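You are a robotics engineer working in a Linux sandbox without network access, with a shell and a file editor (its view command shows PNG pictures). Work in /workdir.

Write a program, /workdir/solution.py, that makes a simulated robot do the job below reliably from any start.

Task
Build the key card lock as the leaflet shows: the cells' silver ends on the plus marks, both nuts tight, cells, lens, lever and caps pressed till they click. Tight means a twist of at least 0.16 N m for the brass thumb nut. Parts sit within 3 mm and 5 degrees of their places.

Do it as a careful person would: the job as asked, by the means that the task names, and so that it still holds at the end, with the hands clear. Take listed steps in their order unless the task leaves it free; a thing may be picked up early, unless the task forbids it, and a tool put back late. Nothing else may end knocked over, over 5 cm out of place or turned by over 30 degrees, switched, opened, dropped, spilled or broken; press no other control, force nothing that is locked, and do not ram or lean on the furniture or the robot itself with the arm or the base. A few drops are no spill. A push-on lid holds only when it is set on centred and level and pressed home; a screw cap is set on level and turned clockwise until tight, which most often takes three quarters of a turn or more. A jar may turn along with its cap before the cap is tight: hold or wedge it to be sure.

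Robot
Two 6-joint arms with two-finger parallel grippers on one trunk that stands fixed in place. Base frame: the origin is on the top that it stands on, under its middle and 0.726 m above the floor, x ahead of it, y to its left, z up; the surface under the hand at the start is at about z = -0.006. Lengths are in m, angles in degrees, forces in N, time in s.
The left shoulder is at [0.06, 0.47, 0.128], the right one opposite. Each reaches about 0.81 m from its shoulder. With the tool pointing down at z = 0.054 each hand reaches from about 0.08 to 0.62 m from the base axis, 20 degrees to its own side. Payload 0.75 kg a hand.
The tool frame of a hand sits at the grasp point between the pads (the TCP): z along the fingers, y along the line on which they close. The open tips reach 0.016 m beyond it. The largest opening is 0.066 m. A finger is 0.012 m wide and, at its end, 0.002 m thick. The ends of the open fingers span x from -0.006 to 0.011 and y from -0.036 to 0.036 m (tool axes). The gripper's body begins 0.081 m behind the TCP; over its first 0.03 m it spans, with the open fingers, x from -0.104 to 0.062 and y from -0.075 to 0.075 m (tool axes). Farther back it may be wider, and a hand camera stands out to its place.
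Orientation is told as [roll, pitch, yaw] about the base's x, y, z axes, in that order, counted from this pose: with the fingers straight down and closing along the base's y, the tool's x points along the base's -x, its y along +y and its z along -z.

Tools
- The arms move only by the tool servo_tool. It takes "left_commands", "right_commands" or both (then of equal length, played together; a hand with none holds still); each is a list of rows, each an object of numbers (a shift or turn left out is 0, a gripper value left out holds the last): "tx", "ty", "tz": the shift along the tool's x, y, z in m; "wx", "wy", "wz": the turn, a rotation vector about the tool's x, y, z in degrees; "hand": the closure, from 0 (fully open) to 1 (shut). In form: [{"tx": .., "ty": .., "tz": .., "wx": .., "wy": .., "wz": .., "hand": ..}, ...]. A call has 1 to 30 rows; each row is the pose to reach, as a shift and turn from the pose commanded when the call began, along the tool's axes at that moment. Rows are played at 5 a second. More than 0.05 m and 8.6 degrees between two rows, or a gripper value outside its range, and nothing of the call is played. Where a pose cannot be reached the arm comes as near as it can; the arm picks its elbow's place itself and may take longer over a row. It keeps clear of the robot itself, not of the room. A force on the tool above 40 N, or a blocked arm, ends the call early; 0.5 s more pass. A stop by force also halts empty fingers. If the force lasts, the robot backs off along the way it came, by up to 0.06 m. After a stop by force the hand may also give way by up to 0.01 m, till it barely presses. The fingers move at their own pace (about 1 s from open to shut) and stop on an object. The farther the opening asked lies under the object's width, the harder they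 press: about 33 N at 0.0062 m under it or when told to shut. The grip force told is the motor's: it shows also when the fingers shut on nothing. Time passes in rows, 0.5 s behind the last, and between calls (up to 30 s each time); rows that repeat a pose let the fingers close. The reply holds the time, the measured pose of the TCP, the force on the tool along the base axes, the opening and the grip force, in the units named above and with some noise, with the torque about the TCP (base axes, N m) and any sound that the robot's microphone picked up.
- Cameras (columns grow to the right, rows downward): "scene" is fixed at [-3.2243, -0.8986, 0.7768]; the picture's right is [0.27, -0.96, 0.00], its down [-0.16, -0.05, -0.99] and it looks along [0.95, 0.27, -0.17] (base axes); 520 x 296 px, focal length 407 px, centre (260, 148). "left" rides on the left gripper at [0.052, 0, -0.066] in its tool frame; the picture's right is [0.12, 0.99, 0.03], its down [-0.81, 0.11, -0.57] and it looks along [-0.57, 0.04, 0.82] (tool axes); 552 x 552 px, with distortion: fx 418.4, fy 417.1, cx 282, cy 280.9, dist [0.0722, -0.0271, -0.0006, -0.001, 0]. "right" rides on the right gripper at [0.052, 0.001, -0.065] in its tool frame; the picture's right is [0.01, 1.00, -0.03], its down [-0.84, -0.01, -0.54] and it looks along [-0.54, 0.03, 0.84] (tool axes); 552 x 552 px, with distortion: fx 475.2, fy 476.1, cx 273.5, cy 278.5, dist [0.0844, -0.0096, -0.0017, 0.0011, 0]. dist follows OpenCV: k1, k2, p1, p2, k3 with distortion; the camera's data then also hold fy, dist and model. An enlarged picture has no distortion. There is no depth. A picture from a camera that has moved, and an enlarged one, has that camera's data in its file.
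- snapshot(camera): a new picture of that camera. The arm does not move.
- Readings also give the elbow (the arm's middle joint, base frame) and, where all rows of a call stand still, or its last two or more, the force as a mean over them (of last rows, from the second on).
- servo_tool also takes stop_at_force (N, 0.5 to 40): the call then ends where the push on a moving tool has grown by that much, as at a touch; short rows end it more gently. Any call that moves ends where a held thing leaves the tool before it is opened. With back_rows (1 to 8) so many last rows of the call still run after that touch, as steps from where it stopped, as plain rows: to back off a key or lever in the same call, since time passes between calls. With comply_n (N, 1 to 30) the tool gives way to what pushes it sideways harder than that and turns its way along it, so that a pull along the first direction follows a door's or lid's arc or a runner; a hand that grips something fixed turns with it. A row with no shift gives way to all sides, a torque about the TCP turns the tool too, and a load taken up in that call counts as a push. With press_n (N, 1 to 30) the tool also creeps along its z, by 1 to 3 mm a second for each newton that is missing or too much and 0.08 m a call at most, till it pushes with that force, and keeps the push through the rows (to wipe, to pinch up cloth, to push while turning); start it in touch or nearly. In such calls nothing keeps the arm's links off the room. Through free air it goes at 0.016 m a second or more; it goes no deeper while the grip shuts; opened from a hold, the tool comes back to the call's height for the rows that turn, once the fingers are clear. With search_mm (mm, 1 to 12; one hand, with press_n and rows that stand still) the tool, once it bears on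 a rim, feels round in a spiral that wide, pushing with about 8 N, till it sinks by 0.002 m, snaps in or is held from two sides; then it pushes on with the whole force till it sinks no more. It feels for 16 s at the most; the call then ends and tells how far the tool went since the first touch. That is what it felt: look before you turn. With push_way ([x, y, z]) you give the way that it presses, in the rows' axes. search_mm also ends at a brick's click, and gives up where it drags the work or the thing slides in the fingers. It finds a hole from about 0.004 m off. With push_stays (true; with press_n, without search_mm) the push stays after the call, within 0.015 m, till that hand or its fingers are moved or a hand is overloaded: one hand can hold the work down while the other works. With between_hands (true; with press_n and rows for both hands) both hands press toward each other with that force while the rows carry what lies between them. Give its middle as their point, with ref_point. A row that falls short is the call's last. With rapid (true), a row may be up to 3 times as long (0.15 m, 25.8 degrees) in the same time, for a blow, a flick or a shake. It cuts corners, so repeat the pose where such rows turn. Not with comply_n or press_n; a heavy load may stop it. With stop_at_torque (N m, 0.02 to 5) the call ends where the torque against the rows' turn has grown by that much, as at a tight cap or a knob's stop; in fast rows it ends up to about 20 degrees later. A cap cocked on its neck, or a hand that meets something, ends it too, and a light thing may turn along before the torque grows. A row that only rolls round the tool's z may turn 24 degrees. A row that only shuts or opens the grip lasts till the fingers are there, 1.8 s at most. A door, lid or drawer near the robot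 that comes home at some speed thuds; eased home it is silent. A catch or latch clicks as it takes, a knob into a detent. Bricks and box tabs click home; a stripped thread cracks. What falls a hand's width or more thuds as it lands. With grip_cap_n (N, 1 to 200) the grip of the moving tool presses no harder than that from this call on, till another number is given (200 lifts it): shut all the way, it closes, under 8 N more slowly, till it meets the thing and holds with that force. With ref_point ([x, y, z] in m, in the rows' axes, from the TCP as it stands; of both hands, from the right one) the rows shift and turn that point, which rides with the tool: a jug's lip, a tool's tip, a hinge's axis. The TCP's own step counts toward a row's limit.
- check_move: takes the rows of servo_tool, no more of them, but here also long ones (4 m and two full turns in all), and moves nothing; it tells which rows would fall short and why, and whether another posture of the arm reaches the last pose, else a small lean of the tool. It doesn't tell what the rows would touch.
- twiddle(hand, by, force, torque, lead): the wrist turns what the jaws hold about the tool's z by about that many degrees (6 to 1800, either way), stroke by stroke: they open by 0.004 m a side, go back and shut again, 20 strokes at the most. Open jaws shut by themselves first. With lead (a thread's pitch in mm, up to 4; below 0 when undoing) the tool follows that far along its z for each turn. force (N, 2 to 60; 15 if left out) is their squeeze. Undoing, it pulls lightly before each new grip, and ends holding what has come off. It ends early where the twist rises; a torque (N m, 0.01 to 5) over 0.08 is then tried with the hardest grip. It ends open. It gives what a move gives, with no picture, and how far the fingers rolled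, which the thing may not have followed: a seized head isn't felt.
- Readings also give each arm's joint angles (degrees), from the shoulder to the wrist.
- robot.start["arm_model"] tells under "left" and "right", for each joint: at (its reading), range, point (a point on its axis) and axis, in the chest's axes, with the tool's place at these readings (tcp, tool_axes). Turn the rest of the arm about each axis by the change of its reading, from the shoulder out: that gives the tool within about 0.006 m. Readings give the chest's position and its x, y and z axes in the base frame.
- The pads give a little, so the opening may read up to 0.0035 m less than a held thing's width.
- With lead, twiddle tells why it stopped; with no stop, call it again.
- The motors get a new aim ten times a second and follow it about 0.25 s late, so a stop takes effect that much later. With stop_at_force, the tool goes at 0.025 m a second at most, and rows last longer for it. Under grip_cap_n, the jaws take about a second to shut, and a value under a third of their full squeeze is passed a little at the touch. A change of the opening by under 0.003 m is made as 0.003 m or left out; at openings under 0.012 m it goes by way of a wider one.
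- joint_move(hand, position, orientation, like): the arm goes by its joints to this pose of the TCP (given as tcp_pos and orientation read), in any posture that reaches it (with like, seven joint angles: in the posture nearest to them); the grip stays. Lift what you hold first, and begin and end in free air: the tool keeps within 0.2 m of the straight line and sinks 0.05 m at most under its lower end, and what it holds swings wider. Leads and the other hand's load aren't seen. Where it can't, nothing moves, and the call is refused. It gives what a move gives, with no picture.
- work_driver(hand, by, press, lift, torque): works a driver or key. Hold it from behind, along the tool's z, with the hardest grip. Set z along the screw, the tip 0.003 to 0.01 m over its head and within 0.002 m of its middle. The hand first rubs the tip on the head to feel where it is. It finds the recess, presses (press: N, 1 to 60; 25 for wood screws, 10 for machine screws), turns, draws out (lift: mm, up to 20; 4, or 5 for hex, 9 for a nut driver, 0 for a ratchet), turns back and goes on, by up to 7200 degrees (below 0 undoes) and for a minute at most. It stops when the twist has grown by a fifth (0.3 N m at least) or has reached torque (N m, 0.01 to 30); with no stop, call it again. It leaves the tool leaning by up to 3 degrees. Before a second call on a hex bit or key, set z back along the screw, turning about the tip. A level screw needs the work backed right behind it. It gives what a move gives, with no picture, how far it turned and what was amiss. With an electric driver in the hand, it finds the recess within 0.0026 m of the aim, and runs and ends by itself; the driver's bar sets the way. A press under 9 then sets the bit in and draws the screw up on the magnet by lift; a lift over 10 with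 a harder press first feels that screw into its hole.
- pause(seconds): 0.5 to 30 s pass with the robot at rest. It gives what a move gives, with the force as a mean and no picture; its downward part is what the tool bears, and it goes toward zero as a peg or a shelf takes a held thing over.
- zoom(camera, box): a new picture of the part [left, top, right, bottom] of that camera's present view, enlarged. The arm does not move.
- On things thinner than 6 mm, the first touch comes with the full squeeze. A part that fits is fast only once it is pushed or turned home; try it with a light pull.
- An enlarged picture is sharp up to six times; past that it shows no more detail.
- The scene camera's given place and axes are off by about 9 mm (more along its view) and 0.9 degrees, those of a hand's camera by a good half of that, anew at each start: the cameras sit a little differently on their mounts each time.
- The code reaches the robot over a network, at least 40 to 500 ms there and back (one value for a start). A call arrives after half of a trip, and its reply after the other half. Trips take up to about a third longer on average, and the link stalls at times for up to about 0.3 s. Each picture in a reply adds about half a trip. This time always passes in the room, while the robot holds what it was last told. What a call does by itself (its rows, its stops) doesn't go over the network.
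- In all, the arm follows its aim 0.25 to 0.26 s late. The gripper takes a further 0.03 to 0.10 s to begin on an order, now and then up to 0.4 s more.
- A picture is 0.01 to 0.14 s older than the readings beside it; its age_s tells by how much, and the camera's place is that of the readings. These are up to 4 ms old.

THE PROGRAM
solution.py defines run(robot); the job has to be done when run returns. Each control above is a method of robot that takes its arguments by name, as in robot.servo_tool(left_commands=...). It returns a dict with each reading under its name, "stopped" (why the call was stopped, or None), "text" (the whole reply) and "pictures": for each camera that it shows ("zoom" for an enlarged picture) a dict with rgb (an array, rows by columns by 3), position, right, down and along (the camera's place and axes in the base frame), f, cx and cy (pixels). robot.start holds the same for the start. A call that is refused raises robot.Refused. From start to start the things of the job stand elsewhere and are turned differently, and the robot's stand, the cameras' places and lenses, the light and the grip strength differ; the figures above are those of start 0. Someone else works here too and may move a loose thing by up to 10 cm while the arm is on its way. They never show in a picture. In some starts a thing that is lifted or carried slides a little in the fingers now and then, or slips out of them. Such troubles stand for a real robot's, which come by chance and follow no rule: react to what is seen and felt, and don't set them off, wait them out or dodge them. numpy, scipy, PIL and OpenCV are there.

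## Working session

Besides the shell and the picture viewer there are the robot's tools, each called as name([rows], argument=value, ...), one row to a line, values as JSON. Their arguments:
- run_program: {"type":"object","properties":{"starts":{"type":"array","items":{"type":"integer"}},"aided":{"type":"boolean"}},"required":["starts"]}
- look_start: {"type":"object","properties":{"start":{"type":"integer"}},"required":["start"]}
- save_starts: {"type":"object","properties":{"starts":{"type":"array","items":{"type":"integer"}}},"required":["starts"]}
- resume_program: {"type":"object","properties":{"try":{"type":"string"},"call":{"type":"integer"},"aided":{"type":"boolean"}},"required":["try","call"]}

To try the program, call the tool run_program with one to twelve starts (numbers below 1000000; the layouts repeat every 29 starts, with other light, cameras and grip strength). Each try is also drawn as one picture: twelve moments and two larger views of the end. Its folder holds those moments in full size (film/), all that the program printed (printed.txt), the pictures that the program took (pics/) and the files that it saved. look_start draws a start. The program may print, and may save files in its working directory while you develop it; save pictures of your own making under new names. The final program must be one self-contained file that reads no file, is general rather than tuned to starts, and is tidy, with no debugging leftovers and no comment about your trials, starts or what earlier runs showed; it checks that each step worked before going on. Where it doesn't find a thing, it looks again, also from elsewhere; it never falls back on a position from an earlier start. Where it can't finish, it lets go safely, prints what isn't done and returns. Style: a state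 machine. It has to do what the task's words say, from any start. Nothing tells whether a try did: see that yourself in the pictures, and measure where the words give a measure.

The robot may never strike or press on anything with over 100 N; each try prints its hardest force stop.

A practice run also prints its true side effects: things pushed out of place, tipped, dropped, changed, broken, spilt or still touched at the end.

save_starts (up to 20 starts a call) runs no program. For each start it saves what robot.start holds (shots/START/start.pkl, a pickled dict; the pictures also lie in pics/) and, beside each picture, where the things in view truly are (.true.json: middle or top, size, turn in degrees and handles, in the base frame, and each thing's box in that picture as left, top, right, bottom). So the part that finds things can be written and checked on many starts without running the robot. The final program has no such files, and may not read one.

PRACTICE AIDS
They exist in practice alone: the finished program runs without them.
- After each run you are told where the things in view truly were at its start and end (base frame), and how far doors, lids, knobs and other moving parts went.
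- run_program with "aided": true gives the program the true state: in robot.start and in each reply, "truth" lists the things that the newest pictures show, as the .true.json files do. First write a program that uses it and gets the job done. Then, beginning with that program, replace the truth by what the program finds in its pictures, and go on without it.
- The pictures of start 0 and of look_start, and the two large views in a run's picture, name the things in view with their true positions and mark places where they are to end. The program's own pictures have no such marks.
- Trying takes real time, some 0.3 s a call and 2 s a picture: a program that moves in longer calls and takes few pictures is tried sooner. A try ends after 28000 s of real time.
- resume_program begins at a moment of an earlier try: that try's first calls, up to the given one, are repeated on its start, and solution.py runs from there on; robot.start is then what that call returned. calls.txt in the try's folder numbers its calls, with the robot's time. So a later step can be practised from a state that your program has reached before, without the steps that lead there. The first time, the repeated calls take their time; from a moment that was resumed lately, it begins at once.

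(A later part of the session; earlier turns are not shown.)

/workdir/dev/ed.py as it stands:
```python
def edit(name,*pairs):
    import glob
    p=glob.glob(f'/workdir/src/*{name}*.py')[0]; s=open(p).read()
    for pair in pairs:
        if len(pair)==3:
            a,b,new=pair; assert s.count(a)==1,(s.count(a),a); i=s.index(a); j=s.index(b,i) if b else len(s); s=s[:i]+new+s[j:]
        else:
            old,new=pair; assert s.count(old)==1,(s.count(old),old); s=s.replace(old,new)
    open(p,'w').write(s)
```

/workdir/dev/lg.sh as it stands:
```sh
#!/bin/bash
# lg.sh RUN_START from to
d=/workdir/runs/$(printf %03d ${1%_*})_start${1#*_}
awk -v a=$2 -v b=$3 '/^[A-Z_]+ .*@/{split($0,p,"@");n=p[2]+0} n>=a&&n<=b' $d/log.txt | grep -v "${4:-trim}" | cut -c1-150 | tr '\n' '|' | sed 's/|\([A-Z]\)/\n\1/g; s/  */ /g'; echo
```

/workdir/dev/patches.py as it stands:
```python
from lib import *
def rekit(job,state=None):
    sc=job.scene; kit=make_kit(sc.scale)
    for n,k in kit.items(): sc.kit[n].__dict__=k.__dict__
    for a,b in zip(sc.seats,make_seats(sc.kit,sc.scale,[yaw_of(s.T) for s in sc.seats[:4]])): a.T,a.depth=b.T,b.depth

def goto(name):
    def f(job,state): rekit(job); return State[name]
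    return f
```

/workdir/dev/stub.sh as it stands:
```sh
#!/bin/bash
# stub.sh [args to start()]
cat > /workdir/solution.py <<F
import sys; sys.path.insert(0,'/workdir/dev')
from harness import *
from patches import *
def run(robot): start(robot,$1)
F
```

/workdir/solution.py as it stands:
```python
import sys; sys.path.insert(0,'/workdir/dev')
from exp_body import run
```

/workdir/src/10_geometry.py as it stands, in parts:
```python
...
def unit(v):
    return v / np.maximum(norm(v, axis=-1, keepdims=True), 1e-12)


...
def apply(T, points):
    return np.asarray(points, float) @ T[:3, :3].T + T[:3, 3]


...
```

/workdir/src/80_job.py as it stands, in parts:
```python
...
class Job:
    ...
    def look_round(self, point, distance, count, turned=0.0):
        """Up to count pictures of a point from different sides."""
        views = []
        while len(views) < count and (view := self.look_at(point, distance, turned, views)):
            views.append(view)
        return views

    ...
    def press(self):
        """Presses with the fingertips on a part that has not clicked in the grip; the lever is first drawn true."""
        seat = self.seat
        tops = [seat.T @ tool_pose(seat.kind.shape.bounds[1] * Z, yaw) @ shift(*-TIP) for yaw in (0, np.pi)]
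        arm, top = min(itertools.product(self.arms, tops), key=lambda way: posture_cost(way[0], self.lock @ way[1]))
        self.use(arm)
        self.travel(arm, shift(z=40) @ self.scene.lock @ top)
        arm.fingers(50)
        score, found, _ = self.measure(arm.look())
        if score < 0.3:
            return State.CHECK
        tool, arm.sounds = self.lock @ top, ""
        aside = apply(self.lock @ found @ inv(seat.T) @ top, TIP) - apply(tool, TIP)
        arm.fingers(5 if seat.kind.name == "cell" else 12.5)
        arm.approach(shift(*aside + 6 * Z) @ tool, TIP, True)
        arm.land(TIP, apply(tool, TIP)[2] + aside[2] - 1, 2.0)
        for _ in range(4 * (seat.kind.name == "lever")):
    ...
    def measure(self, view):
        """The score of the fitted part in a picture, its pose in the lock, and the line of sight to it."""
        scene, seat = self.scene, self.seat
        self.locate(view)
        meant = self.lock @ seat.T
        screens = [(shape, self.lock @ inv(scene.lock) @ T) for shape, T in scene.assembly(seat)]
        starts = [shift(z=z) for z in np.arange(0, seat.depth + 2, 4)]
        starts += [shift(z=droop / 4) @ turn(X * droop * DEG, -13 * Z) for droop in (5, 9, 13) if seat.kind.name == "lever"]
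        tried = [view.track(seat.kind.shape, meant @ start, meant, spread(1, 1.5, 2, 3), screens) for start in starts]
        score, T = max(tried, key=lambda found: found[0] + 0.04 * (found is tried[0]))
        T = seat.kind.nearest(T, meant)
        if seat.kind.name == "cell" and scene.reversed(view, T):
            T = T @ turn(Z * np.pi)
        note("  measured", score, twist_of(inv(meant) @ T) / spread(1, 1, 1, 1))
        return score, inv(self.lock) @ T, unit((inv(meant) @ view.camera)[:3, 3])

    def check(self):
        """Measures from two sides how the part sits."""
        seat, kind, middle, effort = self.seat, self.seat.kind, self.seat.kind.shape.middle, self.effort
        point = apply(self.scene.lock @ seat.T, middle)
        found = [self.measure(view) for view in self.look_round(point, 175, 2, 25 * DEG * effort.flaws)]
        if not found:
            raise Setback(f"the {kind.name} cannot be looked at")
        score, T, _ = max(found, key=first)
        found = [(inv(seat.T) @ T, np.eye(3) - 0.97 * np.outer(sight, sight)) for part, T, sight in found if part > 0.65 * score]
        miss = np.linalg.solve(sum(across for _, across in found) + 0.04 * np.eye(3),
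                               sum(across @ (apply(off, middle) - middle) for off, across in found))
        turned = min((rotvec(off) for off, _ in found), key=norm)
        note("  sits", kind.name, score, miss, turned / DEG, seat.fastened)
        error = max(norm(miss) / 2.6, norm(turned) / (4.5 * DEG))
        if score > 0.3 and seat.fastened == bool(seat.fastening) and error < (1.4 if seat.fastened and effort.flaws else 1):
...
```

```bash
cd /workdir/dev; python show.py 31_108 431 433 437 469 z=1.1 c=2; grep -h "sits cover" ../runs/0*/log.txt; sed -n 1,53p ../src/40_lock.py | head -30; grep -n "def cover_shape" -A10 ../src/45_parts.py
```

```text
  sits cover 0.86 [0.97 -0.34 2.2 0.07 0.1 0.01]
  sits cover 0.85 [1.02 -0.3 1.83 0.1 0.06 0.02]
  sits cover 0.79 [-1.02 -0.87 1.31] [0.06 -0.13 0.04] False
  sits cover 0.79 [0.15 -0.35 -1.07] [0.38 -0.04 -0.21] False
  sits cover 0.78 [-1.28 -0.12 0.88] [-0.24 -0.06 -0.39] False
  sits cover 0.75 [-0.07 -0.58 1.26] [0.04 0.17 0.02] False
  sits cover 0.80 [-1.26 0.38 -0.64] [0.12 -0.36 0.08] False
  sits cover 0.80 [-0.1 -0.31 0.83] [-0.3 -0.27 -0.3 ] False
  sits cover 0.74 [-0.23 0.04 0.24] [-0.31 0.15 0.05] False
  sits cover 0.76 [0.42 -0.52 2.02] [-0.48 -0.15 -0. ] False
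  sits cover 0.78 [-1.73 -0.99 2.22] [0.34 0.05 -0.02] False
  sits cover 0.76 [-1.99 -1.24 2.48] [0.11 0.07 -0.11] False
  sits cover 0.78 [-2.01 -0.86 2.01] [0.06 -0.05 -0.01] False
  sits cover 0.77 [-2.05 -0.4 0.99] [-0.32 -0.13 -0.33] False
  sits cover 0.74 [-0.14 -0.17 0.79] [0.12 0.12 0.11] False
  sits cover 0.78 [-1.09 -0.31 1.85] [-0.03 -0.11 -0.16] False
  sits cover 0.78 [-0.04 -0.2 -1.09] [0.46 0.1 0.05] False
# ---------------------------------------------------------------- the kit
# The lock's frame lies on the middle of its plate: x runs from the cells to the lever, z is up.
# A part's frame lies on its underside and has the lock's axes once the part is fitted.

TABLE_Z, TABLE_EDGES = -32.8, np.array([[-650, -352], [638, 445]])
STUD_X, HUB_X, KEY_X, MOTOR_X, BOARD_X = 162.5, 82.5, 122.5, 40.5, -1.5
BAYS = [(x, y) for x in (-119.5, -61.5) for y in (16.0, -16.0)]


def bay_shape():
    """The print on the floor of a cell's bay; its plus mark is at +x."""
    s = Shape(2.0)
    for k in (-1, 1):
        s.line((-22.2, 5 * k, 2.3), (19.3, 5 * k, 2.3)).line((19.3, 5 * k, 2.3), (19.3, 2 * k, 2.3))
        s.line((19.3, 2 * k, 2.3), (22.1, 2 * k, 2.3))
        for j in (-1, 1):
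            corner = (13.7 + 0.7 * j, 0.7 * k, 2.3)
            s.line(corner, (13.7 + 3.8 * j, 0.7 * k, 2.3)).line(corner, (13.7 + 0.7 * j, 3.8 * k, 2.3))
    for x, half in ((-22.2, 5), (8.1, 5), (22.1, 2)):
        s.line((x, -half, 2.3), (x, half, 2.3))
    return s


def body_shape():
    """The block with the bare lock plate on it."""
    s = Shape(3.0).box(-196, 196, -47.6, 47.6, TABLE_Z, -3.5).box(-172, 172, -25.9, 25.9, -3.5, 0, "t")
    s.box(-148.5, -32.5, -26, 26, 0, 2.3, "")
    for x0, x1 in ((-148.5, -145.9), (-93.1, -87.9), (-35.1, -32.5)):
        s.box(x0, x1, -26, 26, 0, 12.5, "t")
    for x in (-148.5, -32.5):
43:def cover_shape():
44-    s = Shape(3.0).box(-176.5, 176.5, -30, 30, 0, 29.5)
45-    s.pitch = 1.2
46-    for k in (-1, 1):
47-        s.circle(3.3, 29.5, shift(k * STUD_X)).circle(2.35, 30, shift(-40.4, 8 * k))
48-    for at, radius, bore in ((shift(BOARD_X), 15.4, 11.7), (shift(KEY_X), 8.5, 6.2)):
49-        s.tube(radius, 29.5, 34, at=at, edges="b").tube(radius + 0.45, 33.4, 34.45, at=at, edges="t")
50-        s.circle(bore, 34.45, at)
51-    return s.circle(6.2, 29.5, shift(HUB_X))
52-
53-
```

View /workdir/view/a.png

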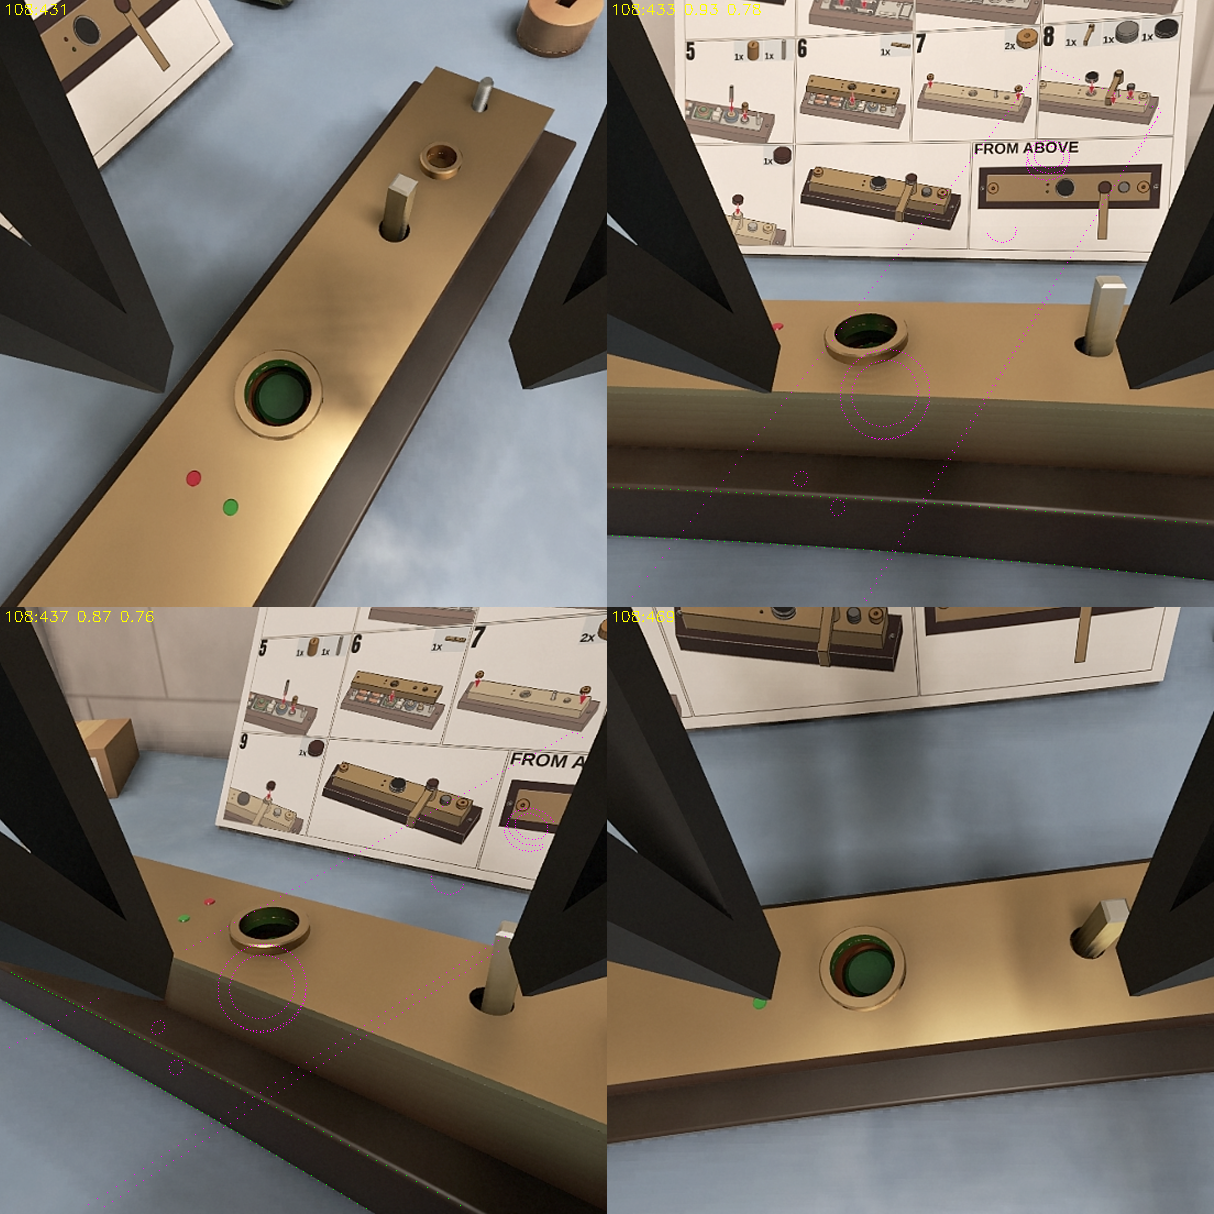

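```bash
cd /workdir/dev; cat > e.py <<'E'
from ed import *
edit('80_job',('''        """The score of the fitted part in a picture, its pose in the lock, and the line of sight to it."""''','''        """The score of the fitted part in a picture, and its pose in the lock."""'''),
("        return score, inv(self.lock) @ T, unit((inv(meant) @ view.camera)[:3, 3])","        return score, inv(self.lock) @ T"),
("score, found, _ = self.measure","score, found = self.measure"),
('''        """Measures from two sides how the part sits."""''','''        if not found:
''','''        """Measures from two sides how the part sits; the long cover at both its ends."""
        seat, kind, middle, effort = self.seat, self.seat.kind, self.seat.kind.shape.middle, self.effort
        meant, found = self.scene.lock @ seat.T, []
        point = apply(meant, middle)
        for focus in (middle - 140 * X, middle + 140 * X) if kind.name == "cover" else [middle]:
            for view in self.look_round(apply(meant, focus), 175, 2, 25 * DEG * effort.flaws):
                found.append((*self.measure(view), unit((inv(meant) @ view.camera)[:3, 3] - focus)))
'''))
E
python e.py; ./lg.sh 31_111 515 600 "trim\|route\|off" | cut -c1-400; grep -i "drop\|knock\|side eff" ../runs/031_start111/*.txt | head
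```

```text
CHOOSE spindle @515 t=750| plan cover right cost 0 (0,0) gaps 66,64 from [345. -39.] to seat lean 0
SIGHT cover @515 t=750| # 519| located 0.61 0.70 [0.1 0.66 0.7 ] [0.05 0.02 0.06]
INSPECT cover @519 t=756| # 521| seen cover 0.83 [1.63 0.42 1.34 -0.06 -0.34 -0.23]
PICK cover @521 t=758| # 524| close 0.74 [-0.03 0.37 -0.27 -0.01 -0.02 -0.02]| glided [-0.76 -0.07 -0.23]| landed [0.78 0.72 1.98]| gripped 56.80 56.88 [0.81 0.73 2.01 -0.4 0.05 -0.06] [0.1 1. 1. ]| # 531| held 0.66 56.80 [0.73 -0.08 2.35 -0.37 -0.12 -0.04]
CARRY cover @531 t=773
SETBACK the right arm stopped: stopped (right hand): the held thing left the tool; the commanded pose is now the measured one
RECOVER cover @532 t=775
CHOOSE cover @535 t=779| plan cover none
SEARCH cover @535 t=779| # 538|cover [0.17 0.2 0.53 0.53 0.53 0.53 0.68 0.68 0.68 0.68]
CHOOSE cover @538 t=783| plan cover right cost 0 (0,0) gaps 66,64 from [346. -40.] to seat lean 0
SIGHT cover @538 t=783| # 542| located 0.61 0.82 [-0.24 0.92 0.64] [0.08 0.09 0.01]
INSPECT cover @542 t=790| # 544| seen cover 0.68 [-0.8 0.25 0.16 -0.11 0.28 -0.04]
PICK cover @544 t=792| # 547| close 0.65 [-0.45 0.58 0.15 0.04 -0.06 -0. ]| glided [-0.54 -1.06 -0.81]| landed [0.66 0.16 -0.89]| gripped 56.80 56.88 [0.35 -0.01 -0.69 0.07 0.2 0.1 ] [-1.4 -0.9 0.6]| # 552| held 0.62 56.80 [-0.45 -0.03 -0.02 0.36 0.08 0.04]
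CARRY cover @552 t=803| SOUND heard: thud
SETBACK the right arm stopped: stopped (right hand): the held thing left the tool; the commanded pose is now the measured one
RECOVER cover @554 t=805
CHOOSE cover @557 t=809| plan cover none
SEARCH cover @557 t=809| # 560|cover [0.3 0.3 0.53 0.53 0.53 0.53 0.7 0.7 0.7 0.7 ]
CHOOSE cover @560 t=814| plan cover right cost 0 (0,0) gaps 66,64 from [345. -43.] to seat lean 0
SIGHT cover @560 t=814| # 564| located 0.61 0.80 [0.12 0.86 0.67] [0.07 0.1 0.01]
INSPECT cover @564 t=822| # 566| seen cover 0.70 [-0.94 0.73 0.36 0.01 0.23 -0.01]
PICK cover @566 t=824| # 569| close 0.67 [-0.18 0.09 -0.42 0.06 -0.11 -0. ]| glided [0.15 -0.5 -0.58]| landed [0.15 -0.5 -0.58]| gripped 56.80 56.88 [0.7 -0.25 -1.17 -0. 0.11 -0.07] [1.5 0.8 1.8]| # 573| held 0.64 56.80 [0.44 -0.04 -0.67 0.21 0.23 -0.05]
CARRY cover @573 t=833| # 576| held 0.61 56.80 [0.41 -0.04 -0.62 0.08 0.18 -0.03]
LINE_UP cover @576 t=836| # 578| held 0.61 56.80 [0.4 -0.04 -0.63 -0.02 0.21 -0.05]
PUSH cover @584 t=850| push 2.00 [-0.76 -0.83 26.55] [-0.5 0.35 -0.01] [-1.4 -1.1 -2.7] 56.80| push 2.00 [-1.05 -1.31 16.5 ] [-0.53 0.39 -0.02] [0.4 0.8 -1.6] 56.80| push 2.00 [-0.77 -0.82 7.78] [-0.24 0.16 -0.1 ] [0.5 2.1 -0.9] 56.80| push 2.00 [-0.74 -0.81 0.36] [-0.4 0.27 -0.05] [-0.5 0.9 0.1] 56.80
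CHECK cover @590 t=859| # 592| # 594| located 0.81 0.69 [-0.42 -0.21 0.02] [0.03 -0.02 0. ]| measured 0.78 [0.35 -0.26 1.34 0.46 0.1 0.05]| located 0.63 0.96 [-1.44 -0.27 1.38] [-0.03 -0. 0.04]| measured 0.71 [0.25 -0.39 -1.32 0.35 0.28 0.31]| sits cover 0.78 [-0.04 -0.2 -1.09] [0.46 0.1 0.05] False
CHOOSE cover @594 t=864| plan nut right cost 3 (1,2) gaps 37,30 from [ 140. -328.] to seat lean 10
INSPECT nut @594 t=864| # 596| seen nut 0.49 [-0.75 -0.6 0.84 0.04 0.23 -0. ]
PICK nut @596 t=869| # 599| close 0.61 [-0.06 0.01 -0.61 0.05 0.13 -0.01]| glided [-0.54 -1.28 -0.97]| landed [0.26 0.17 -1.36]| gripped 22.40 22.56 [0.43 0.13 -1.3 0.01 0.16 0.64] [-1.4 -1.6 0.1]| # 606| held 0.61 22.40 [0.3 0.03 -0.82 0.13 0.99 0.66]|
```

```bash
cd /workdir/dev; ./stub.sh "stop=lambda s,j:j.effort.setbacks>8 or j.effort.searches>1"; python -c "import lib"; cat digest.py
```

```text
import sys,glob,re,collections
for r in sys.argv[1:]:
    for f in sorted(glob.glob(f'/workdir/runs/{int(r):03d}_*/log.txt')):
        ev=[]; st=None; cnt=collections.Counter(); prev=None
        for l in open(f):
            m=re.match(r'([A-Z_]+) (.*) @(\d+)',l)
            if m:
                prev,st=st,m
                if m[1] in('SEARCH','HUNT','SET_DOWN','PRESS','REGRIP') or prev and (prev[1],m[1]) in(('PUSH','LINE_UP'),('CHECK','CHECK'),('CHECK','TIGHTEN')):
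                    key=f'{m[1].lower()} {m[2]}'
                    if not cnt[key]: ev.append((key,m[3]))
                    cnt[key]+=1
            elif l.startswith('SETBACK'): ev.append(('!'+st[1].lower()+': '+re.sub(r'the |stopped \(.*?\): |; the comm.*','',l[8:].strip())[:60],st[3]))
            elif 'SOUND' in l and re.search('thud|crack',l): ev.append(('!'+l.strip()[:50],st[3]))
            elif 'Traceback' in l: ev.append(('!CRASH',st[3]))
            elif l.startswith('   route') and float(l.split()[2])<-3: ev.append((f'route{float(l.split()[2]):.0f}',st[3]))
            elif l.startswith('  sits'):
                x=[float(a) for a in re.findall(r'-?\d+\.\d*',l)]; a,b=(sum(v*v for v in x[i:i+3])**.5 for i in(1,4))
                if x[0]<.4 or a>2.3 or b>3.5: ev.append((f'sits {st[2]} {x[0]} {a:.1f}mm {b:.1f}deg',st[3]))
        print(f.split('/')[3][9:],st[1],st[2],'|','; '.join(f"{k}{' x%d'%cnt[k] if cnt[k]>1 else ''} @{n}" for k,n in ev))
```

run_program(starts=[109,110,112,113,114,115,116,117])

```text
start 109: the program ran to its end; ended at 1433 s after 727 calls; force stops 0; side effects: none; picture: runs/033_start109/film.png
truly, at the start (base frame, m): circuit board middle [0.291, 0.191, -0.001], turned -94.0 degrees; reader coil middle [0.164, -0.219, -0.003], turned 149.0 degrees; lock motor middle [0.131, 0.078, 0.001], turned -161.0 degrees; lever hub middle [0.342, 0.058, 0.0], turned 13.0 degrees; spring ring middle [0.443, 0.239, -0.003], turned 84.0 degrees; square spindle middle [0.429, -0.333, 0.021], turned -147.0 degrees; key cylinder middle [0.532, 0.153, 0.003], turned 1.0 degrees; lock cover middle [0.46, -0.104, 0.008], turned -89.0 degrees; orange lock cell middle [0.225, -0.469, -0.002], turned -9.0 degrees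; orange lock cell middle [0.377, 0.107, -0.002], turned 9.0 degrees; orange lock cell middle [0.197, -0.352, -0.002], turned 1.0 degrees; orange lock cell middle [0.243, -0.519, -0.002], turned 73.0 degrees; brass thumb nut middle [0.44, -0.467, -0.001], turned 32.0 degrees; brass thumb nut middle [0.224, 0.109, -0.001], turned 87.0 degrees; reader lens middle [0.322, 0.25, -0.002], turned 23.0 degrees; keyhole cap middle [0.56, -0.425, -0.002], turned 178.0 degrees
truly, at the end (base frame, m): lock cover middle [0.305, -0.143, 0.036], turned -92.0 degrees; brass thumb nut middle [0.31, 0.008, 0.054], turned -31.0 degrees; brass thumb nut middle [0.3, -0.294, 0.054], turned -83.0 degrees; reader lens middle [0.322, 0.25, -0.002], turned 23.0 degrees; door lever middle [0.094, -0.608, 0.003], turned -19.0 degrees; lever cap middle [0.461, -0.387, -0.002], turned -95.0 degrees; carton of spare cells middle [0.536, 0.331, 0.021], turned -109.0 degrees; carton of blank cards middle [0.498, -0.677, 0.024], turned -90.0 degrees; wooden spindle holder middle [0.429, -0.333, 0.002], turned -41.0 degrees
inspect: the lever is not where it was
pick: the right arm stopped: out of reach
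inspect: the lever is not where it was
pick: the fingers missed the lever
inspect: the lever is not where it was
inspect: the lever is not where it was
inspect: the lever is not where it was
inspect: the lever is not where it was
inspect: the lever is not where it was
sim 1433 real 1848 cpu 222

start 110: the program ran to its end; ended at 1505 s after 772 calls; force stops 0; side effects: none; picture: runs/033_start110/film.png
truly, at the start (base frame, m): circuit board middle [0.585, 0.365, 0.005], turned 81.0 degrees; reader coil middle [0.192, 0.436, 0.004], turned 12.0 degrees; lock motor middle [0.514, -0.3, 0.007], turned -111.0 degrees; lever hub middle [0.125, -0.069, 0.007], turned 93.0 degrees; spring ring middle [0.207, -0.441, 0.004], turned -11.0 degrees; key cylinder middle [0.412, -0.36, 0.009], turned 98.0 degrees; lock cover middle [0.394, 0.027, 0.015], turned -91.0 degrees; orange lock cell middle [0.579, 0.306, 0.005], turned -2.0 degrees; orange lock cell middle [0.461, 0.444, 0.005], turned -47.0 degrees; orange lock cell middle [0.433, 0.338, 0.005], turned 159.0 degrees; orange lock cell middle [0.37, 0.23, 0.005], turned 21.0 degrees; brass thumb nut middle [0.389, -0.208, 0.005], turned -26.0 degrees; brass thumb nut middle [0.276, 0.561, 0.005], turned -73.0 degrees; reader lens middle [0.236, -0.268, 0.004], turned 101.0 degrees; keyhole cap middle [0.264, 0.332, 0.004], turned -48.0 degrees; door lever middle [0.392, -0.287, 0.009], turned -176.0 degrees
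truly, at the end (base frame, m): lock cover middle [0.298, 0.037, 0.043], turned -94.0 degrees; brass thumb nut middle [0.287, -0.114, 0.061], turned -94.0 degrees; brass thumb nut middle [0.31, 0.188, 0.061], turned 63.0 degrees; reader lens middle [0.298, 0.039, 0.061], turned -11.0 degrees; keyhole cap middle [0.29, -0.076, 0.06], turned -7.0 degrees; door lever middle [0.245, -0.037, 0.073], turned -93.0 degrees; lever cap middle [0.292, -0.039, 0.092], turned 27.0 degrees; carton of blank cards middle [0.487, -0.479, 0.03], turned -46.0 degrees; wooden spindle holder middle [0.268, -0.182, 0.009], turned -125.0 degrees; carton of spare cells middle [0.552, 0.592, 0.03], turned -95.0 degrees
The lock is built.
sim 1505 real 1924 cpu 153

start 112: the program ran to its end; ended at 1617 s after 841 calls; force stops 0; side effects: none; picture: runs/033_start112/film.png
truly, at the start (base frame, m): circuit board middle [0.522, -0.385, 0.005], turned 7.0 degrees; reader coil middle [0.046, -0.345, 0.003], turned 72.0 degrees; lock motor middle [0.133, 0.335, 0.007], turned -100.0 degrees; lever hub middle [0.395, -0.453, 0.006], turned 26.0 degrees; spring ring middle [0.376, -0.377, 0.003], turned 130.0 degrees; square spindle middle [0.346, -0.277, 0.028], turned 113.0 degrees; key cylinder middle [0.153, -0.303, 0.009], turned 132.0 degrees; lock cover middle [0.325, -0.014, 0.015], turned -90.0 degrees; orange lock cell middle [0.393, 0.135, 0.004], turned -149.0 degrees; orange lock cell middle [0.372, 0.201, 0.004], turned -143.0 degrees; orange lock cell middle [0.401, 0.07, 0.004], turned -145.0 degrees; orange lock cell middle [0.18, -0.37, 0.004], turned 106.0 degrees; brass thumb nut middle [0.256, 0.353, 0.005], turned 76.0 degrees; brass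 thumb nut middle [0.313, -0.366, 0.005], turned 1.0 degrees; reader lens middle [0.092, 0.013, 0.004], turned -97.0 degrees; keyhole cap middle [0.105, 0.097, 0.004], turned 159.0 degrees
truly, at the end (base frame, m): lock cover middle [0.223, -0.087, 0.044], turned -90.0 degrees; brass thumb nut middle [0.223, -0.243, 0.062], turned 106.0 degrees; brass thumb nut middle [0.223, 0.069, 0.062], turned 130.0 degrees; reader lens middle [0.223, -0.086, 0.062], turned -80.0 degrees; keyhole cap middle [0.222, -0.205, 0.062], turned 158.0 degrees; door lever middle [0.174, -0.168, 0.074], turned -89.0 degrees; lever cap middle [0.223, -0.167, 0.094], turned 152.0 degrees; carton of spare cells middle [0.406, 0.475, 0.027], turned -91.0 degrees; wooden spindle holder middle [0.347, -0.277, 0.008], turned -76.0 degrees; carton of blank cards middle [0.452, -0.551, 0.026], turned -92.0 degrees
The lock is built.
sim 1617 real 2144 cpu 176

start 113: the program ran to its end; ended at 1422 s after 789 calls; force stops 0; side effects: none; picture: runs/033_start113/film.png
truly, at the start (base frame, m): circuit board middle [0.56, 0.275, 0.007], turned 169.0 degrees; reader coil middle [0.184, -0.447, 0.005], turned 101.0 degrees; lock motor middle [0.363, -0.448, 0.009], turned -96.0 degrees; lever hub middle [0.219, 0.489, 0.009], turned 155.0 degrees; spring ring middle [0.411, 0.37, 0.005], turned 164.0 degrees; square spindle middle [0.358, -0.27, 0.03], turned 159.0 degrees; key cylinder middle [0.148, 0.15, 0.011], turned 31.0 degrees; lock cover middle [0.429, 0.012, 0.017], turned -84.0 degrees; orange lock cell middle [0.281, 0.28, 0.007], turned 167.0 degrees; orange lock cell middle [0.071, -0.186, 0.007], turned -166.0 degrees; orange lock cell middle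 [0.526, 0.202, 0.007], turned -164.0 degrees; orange lock cell middle [0.289, 0.204, 0.007], turned 100.0 degrees; brass thumb nut middle [0.554, -0.427, 0.007], turned 47.0 degrees; brass thumb nut middle [0.44, -0.438, 0.007], turned -15.0 degrees; reader lens middle [0.438, -0.236, 0.006], turned -12.0 degrees; keyhole cap middle [0.443, -0.314, 0.006], turned 130.0 degrees
truly, at the end (base frame, m): lock cover middle [0.305, -0.04, 0.045], turned -90.0 degrees; brass thumb nut middle [0.307, 0.114, 0.064], turned 16.0 degrees; brass thumb nut middle [0.305, -0.196, 0.064], turned 53.0 degrees; reader lens middle [0.305, -0.038, 0.064], turned 158.0 degrees; keyhole cap middle [0.305, -0.157, 0.063], turned 115.0 degrees; door lever middle [0.257, -0.118, 0.076], turned -90.0 degrees; lever cap middle [0.305, -0.118, 0.096], turned -155.0 degrees; wooden spindle holder middle [0.357, -0.27, 0.011], turned -99.0 degrees; carton of spare cells middle [0.553, 0.443, 0.032], turned -133.0 degrees; carton of blank cards middle [0.509, -0.578, 0.028], turned -106.0 degrees
inspect: the cell is not where it was
The lock is built.
sim 1422 real 1900 cpu 168

start 114: the program ran to its end; ended at 1639 s after 808 calls; force stops 0; side effects: none; picture: runs/033_start114/film.png
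truly, at the start (base frame, m): circuit board middle [0.317, 0.41, 0.005], turned 18.0 degrees; reader coil middle [0.303, -0.228, 0.003], turned 89.0 degrees; lock motor middle [0.444, 0.435, 0.007], turned 150.0 degrees; lever hub middle [0.168, 0.301, 0.007], turned 157.0 degrees; spring ring middle [0.172, 0.377, 0.003], turned 173.0 degrees; key cylinder middle [0.134, -0.172, 0.009], turned -112.0 degrees; lock cover middle [0.402, 0.084, 0.015], turned -93.0 degrees; orange lock cell middle [0.549, 0.503, 0.005], turned 38.0 degrees; orange lock cell middle [0.446, 0.337, 0.005], turned -72.0 degrees; orange lock cell middle [0.35, 0.497, 0.005], turned 173.0 degrees; orange lock cell middle [0.512, -0.332, 0.005], turned -60.0 degrees; brass thumb nut middle [0.157, 0.008, 0.005], turned 145.0 degrees; brass thumb nut middle [0.166, -0.051, 0.005], turned -35.0 degrees; reader lens middle [0.124, -0.333, 0.004], turned -167.0 degrees; keyhole cap middle [0.203, 0.469, 0.004], turned -176.0 degrees; door lever middle [0.423, -0.23, 0.009], turned 33.0 degrees
truly, at the end (base frame, m): lock cover middle [0.285, 0.103, 0.043], turned -97.0 degrees; brass thumb nut middle [0.268, -0.051, 0.062], turned -178.0 degrees; brass thumb nut middle [0.303, 0.256, 0.062], turned -86.0 degrees; reader lens middle [0.286, 0.104, 0.062], turned 50.0 degrees; keyhole cap middle [0.272, -0.013, 0.061], turned 85.0 degrees; door lever middle [0.229, 0.03, 0.074], turned -96.0 degrees; lever cap middle [0.276, 0.025, 0.094], turned 56.0 degrees; carton of blank cards middle [0.524, -0.442, 0.029], turned -83.0 degrees; wooden spindle holder middle [0.264, -0.156, 0.009], turned -92.0 degrees
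inspect: the hub needs another grip
inspect: the lever needs another grip
inspect: the lever needs another grip
The lock is built.
sim 1639 real 2106 cpu 169

start 115: the program ran to its end; ended at 1771 s after 840 calls; force stops 0; side effects: none; picture: runs/033_start115/film.png
truly, at the start (base frame, m): circuit board middle [0.558, 0.296, -0.001], turned -161.0 degrees; lock cover middle [0.396, 0.091, 0.008], turned -102.0 degrees; orange lock cell middle [0.319, 0.424, -0.002], turned -136.0 degrees; orange lock cell middle [0.384, 0.353, -0.002], turned -102.0 degrees; door lever middle [0.307, -0.165, 0.003], turned -97.0 degrees; card lock leaflet middle [0.547, -0.012, 0.123], turned -104.0 degrees; carton of spare cells middle [0.575, 0.506, 0.022], turned -101.0 degrees; carton of blank cards middle [0.414, -0.478, 0.022], turned -145.0 degrees
truly, at the end (base frame, m): lock cover middle [0.246, 0.059, 0.036], turned -104.0 degrees; brass thumb nut middle [0.283, 0.205, 0.054], turned -34.0 degrees; reader lens middle [0.246, 0.06, 0.054], turned 139.0 degrees; keyhole cap middle [0.218, -0.052, 0.053], turned 149.0 degrees; door lever middle [0.181, -0.005, 0.066], turned -103.0 degrees; carton of blank cards middle [0.414, -0.478, 0.022], turned -145.0 degrees; carton of spare cells middle [0.575, 0.506, 0.022], turned -101.0 degrees
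pick: the right arm stopped: stopped in row 5 (right hand): the held thing left the tool; the commanded pose is now the measured one
The lock is built.
sim 1771 real 2301 cpu 188

start 116: the program ran to its end; ended at 1591 s after 822 calls; force stops 0; side effects: none; picture: runs/033_start116/film.png
truly, at the start (base frame, m): lock motor middle [0.414, 0.246, 0.002], turned 148.0 degrees; spring ring middle [0.463, 0.242, -0.001], turned -95.0 degrees; lock cover middle [0.403, 0.037, 0.01], turned -109.0 degrees; orange lock cell middle [0.485, 0.451, 0.0], turned -90.0 degrees; door lever middle [0.388, -0.19, 0.004], turned 177.0 degrees; card lock leaflet middle [0.6, 0.074, 0.122], turned -100.0 degrees; carton of spare cells middle [0.539, 0.577, 0.022], turned -117.0 degrees
truly, at the end (base frame, m): lock cover middle [0.287, 0.056, 0.038], turned -97.0 degrees; brass thumb nut middle [0.267, -0.095, 0.056], turned 44.0 degrees; reader lens middle [0.287, 0.058, 0.056], turned -71.0 degrees; keyhole cap middle [0.273, -0.057, 0.055], turned 82.0 degrees; door lever middle [0.23, -0.015, 0.068], turned -95.0 degrees; lever cap middle [0.277, -0.02, 0.087], turned 76.0 degrees; carton of blank cards middle [0.496, -0.49, 0.023], turned -115.0 degrees; carton of spare cells middle [0.539, 0.577, 0.022], turned -117.0 degrees
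inspect: the cell is not where it was
tighten: the right arm stopped: stopped in row 11 (right hand): the held thing left the tool; the commanded pose is now the measured one
The lock is built.
sim 1590 real 2102 cpu 173

start 117: the program ran to its end; ended at 1526 s after 694 calls; force stops 0; side effects: none; picture: runs/033_start117/film.png
truly, at the start (base frame, m): circuit board middle [0.476, 0.264, -0.002], turned 67.0 degrees; reader coil middle [0.143, 0.019, -0.004], turned 30.0 degrees; lock motor middle [0.078, -0.336, 0.0], turned 178.0 degrees; lever hub middle [0.442, -0.417, 0.0], turned 15.0 degrees; spring ring middle [0.201, 0.472, -0.004], turned 53.0 degrees; key cylinder middle [0.202, -0.32, 0.003], turned -32.0 degrees; lock cover middle [0.391, -0.048, 0.008], turned 85.0 degrees; orange lock cell middle [0.61, 0.378, -0.002], turned 108.0 degrees; orange lock cell middle [0.405, 0.208, -0.002], turned 60.0 degrees; orange lock cell middle [0.222, -0.389, -0.002], turned -23.0 degrees; orange lock cell middle [0.521, 0.416, -0.002], turned 134.0 degrees; brass thumb nut middle [0.015, -0.315, -0.002], turned -31.0 degrees; brass thumb nut middle [0.045, -0.214, -0.002], turned 124.0 degrees; reader lens middle [0.248, 0.4, -0.003], turned -40.0 degrees; keyhole cap middle [0.324, 0.329, -0.003], turned 111.0 degrees; door lever middle [0.389, -0.302, 0.003], turned 135.0 degrees
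truly, at the end (base frame, m): lock cover middle [0.274, 0.039, 0.039], turned -100.0 degrees; brass thumb nut middle [0.245, -0.123, 0.059], turned 167.0 degrees; brass thumb nut middle [0.303, 0.202, 0.059], turned -44.0 degrees; reader lens middle [0.248, 0.4, -0.003], turned -40.0 degrees; keyhole cap middle [0.324, 0.329, -0.003], turned 111.0 degrees; door lever middle [0.389, -0.302, 0.003], turned 135.0 degrees; lever cap middle [0.169, 0.156, -0.003], turned -78.0 degrees; carton of blank cards middle [0.434, -0.537, 0.022], turned -86.0 degrees; wooden spindle holder middle [0.143, -0.243, 0.002], turned -94.0 degrees; card lock leaflet middle [0.601, 0.01, 0.132], turned -100.0 degrees; carton of spare cells middle [0.603, 0.541, 0.022], turned -82.0 degrees
inspect: the lever is not where it was
inspect: the lever is not where it was
inspect: the lever is not where it was
inspect: the lever is not where it was
inspect: the lever is not where it was
inspect: the lever is not where it was
inspect: the lever is not where it was
inspect: the lever is not where it was
inspect: the lever is not where it was
sim 1526 real 1915 cpu 179
```

```bash
cd /workdir/dev; python digest.py 33; ./lg.sh 33_117 610 660 "trim\|route\|off" | grep lever | cut -c1-200 | head -14
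```

```text
109 RECOVER lever | route-4 @45; search hub @218; route-9 @231; route-17 @299; set_down spring ring @316; set_down key cylinder @390; search lever x13 @659; !inspect: lever is not where it was @663; !pick: right arm stopped: out of reach @673; !inspect: lever is not where it was @676; !pick: fingers missed lever @688; !inspect: lever is not where it was @695; !inspect: lever is not where it was @704; !inspect: lever is not where it was @711; !inspect: lever is not where it was @718; !inspect: lever is not where it was @725
110 FINISH lever cap | sits cell 0.81 3.8mm 0.3deg @116; check cell @121; route-3 @429; set_down lever x2 @611; sits lens 0.62 3.6mm 0.3deg @733; check lens @739
112 FINISH lever cap | set_down motor @265; search coil @362; line_up nut @508; set_down nut @589; set_down lever @687; press lens @786
113 FINISH lever cap | search cell x3 @151; !inspect: cell is not where it was @185; route-3 @440; set_down lever x2 @619; press lever @673; route-5 @782
114 FINISH lever cap | set_down cell @192; !inspect: hub needs another grip @229; !inspect: lever needs another grip @643; !inspect: lever needs another grip @646; set_down lever @661; route-19 @733
115 FINISH lever cap | search cell x2 @148; !pick: right arm stopped: stopped in row 5 (right hand): held thing @365; hunt key cylinder @374; line_up nut @608; set_down lever x2 @678
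116 FINISH lever cap | set_down cell @104; !inspect: cell is not where it was @111; search cell x4 @116; search board @291; set_down nut @475; !tighten: right arm stopped: stopped in row 11 (right hand): held thin @586; tighten nut @635; set_down lever x2 @665; route-10 @788
117 RECOVER lever | press cell @220; search motor @263; route-14 @499; !inspect: lever is not where it was @652; search lever x8 @655; !inspect: lever is not where it was @657; !inspect: lever is not where it was @662; !inspect: lever is not where it was @667; !inspect: lever is not where it was @672; !inspect: lever is not where it was @677; !inspect: lever is not where it was @682; !inspect: lever is not where it was @687; !inspect: lever is not where it was @692
CHOOSE nut @652 t=1426| plan lever right cost 45 (16,15) gaps 37,42 from [ 410. -352.] to [ 111. -100.] lean 37
INSPECT lever @652 t=1426| # 654
SETBACK the lever is not where it was
RECOVER lever @654 t=1431
CHOOSE lever @655 t=1434| plan lever none
SEARCH lever @655 t=1434| # 657
CHOOSE lever @657 t=1437| plan lever right cost 40 (11,15) gaps 42,42 from [ 410. -351.] to [ 111. -100.] lean 37
INSPECT lever @657 t=1437| # 659
SETBACK the lever is not where it was
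RECOVER lever @659 t=1443
CHOOSE lever @660 t=1446| plan lever none
SEARCH lever @660 t=1446| # 662|
```

```bash
cd /workdir/dev; ./lg.sh 33_109 659 712 "trim\|route\|off" | grep -v "^RECOV\|none$" | cut -c1-330 | head -30; python show.py 33_117 654 657 33_109 666 688 690 698 z=0.8 c=3
```

```text
SEARCH lever @659 t=1245| # 663
CHOOSE lever @663 t=1252| plan lever right cost 64 (1,0) gaps 26,26 from [ 45. -580.] to [ 82. -208.] lean 3
INSPECT lever @663 t=1252| # 665
SETBACK the lever is not where it was
SEARCH lever @666 t=1266| # 668
SEARCH lever @668 t=1269| # 670
CHOOSE lever @670 t=1273| plan lever right cost 61 (37,11) gaps 40,40 from [ 46. -580.] to [150. 81.] lean 36
INSPECT lever @670 t=1273| # 673| seen lever 0.63 [0.61 0.55 -0.67 -0.36 0.33 -0.66]
PICK lever @673 t=1284
SETBACK the right arm stopped: out of reach
CHOOSE lever @676 t=1290| plan lever right cost 64 (1,0) gaps 26,26 from [ 45. -579.] to [ 82. -208.] lean 3
INSPECT lever @676 t=1290| # 680
SETBACK the lever is not where it was
SEARCH lever @681 t=1305| # 684
SEARCH lever @684 t=1309| # 686
CHOOSE lever @686 t=1312| plan lever right cost 65 (1,0) gaps 26,26 from [ 46. -580.] to [ 87. -220.] lean 2
INSPECT lever @686 t=1312| # 688| seen lever 0.56 [-0.49 0.06 -0.59 -0.17 0.12 -0.05]
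PICK lever @688 t=1321| # 691| close 0.58 [-0.69 0.88 -0.32 -0.38 0.11 0.44]| glided [-0.1 0.34 -0.05]| landed [-0.1 0.34 -0.05]| gripped 17.40 11.81 [-0.1 -1.35 -0.06 0.09 0.25 1.91] [-0.6 -5.5 3.2]
SETBACK the fingers missed the lever
CHOOSE lever @695 t=1333| plan lever right cost 66 (1,0) gaps 26,26 from [ 45. -579.] to [ 82. -208.] lean 2
INSPECT lever @695 t=1333| # 698
SETBACK the lever is not where it was
SEARCH lever @699 t=1348| # 702
SEARCH lever @702 t=1352| # 704
CHOOSE lever @704 t=1355| plan lever right cost 69 (1,0) gaps 26,26 from [ 52. -575.] to [ 53. -220.] lean 3
INSPECT lever @704 t=1355| # 706
SETBACK the lever is not where it was
SEARCH lever @707 t=1371| # 709
SEARCH lever @709 t=1374| # 711
CHOOSE lever @711 t=1378| plan lever right cost 66 (1,0) gaps 26,26 from [ 51. -576.] to [ 53. -220.] lean 2
```

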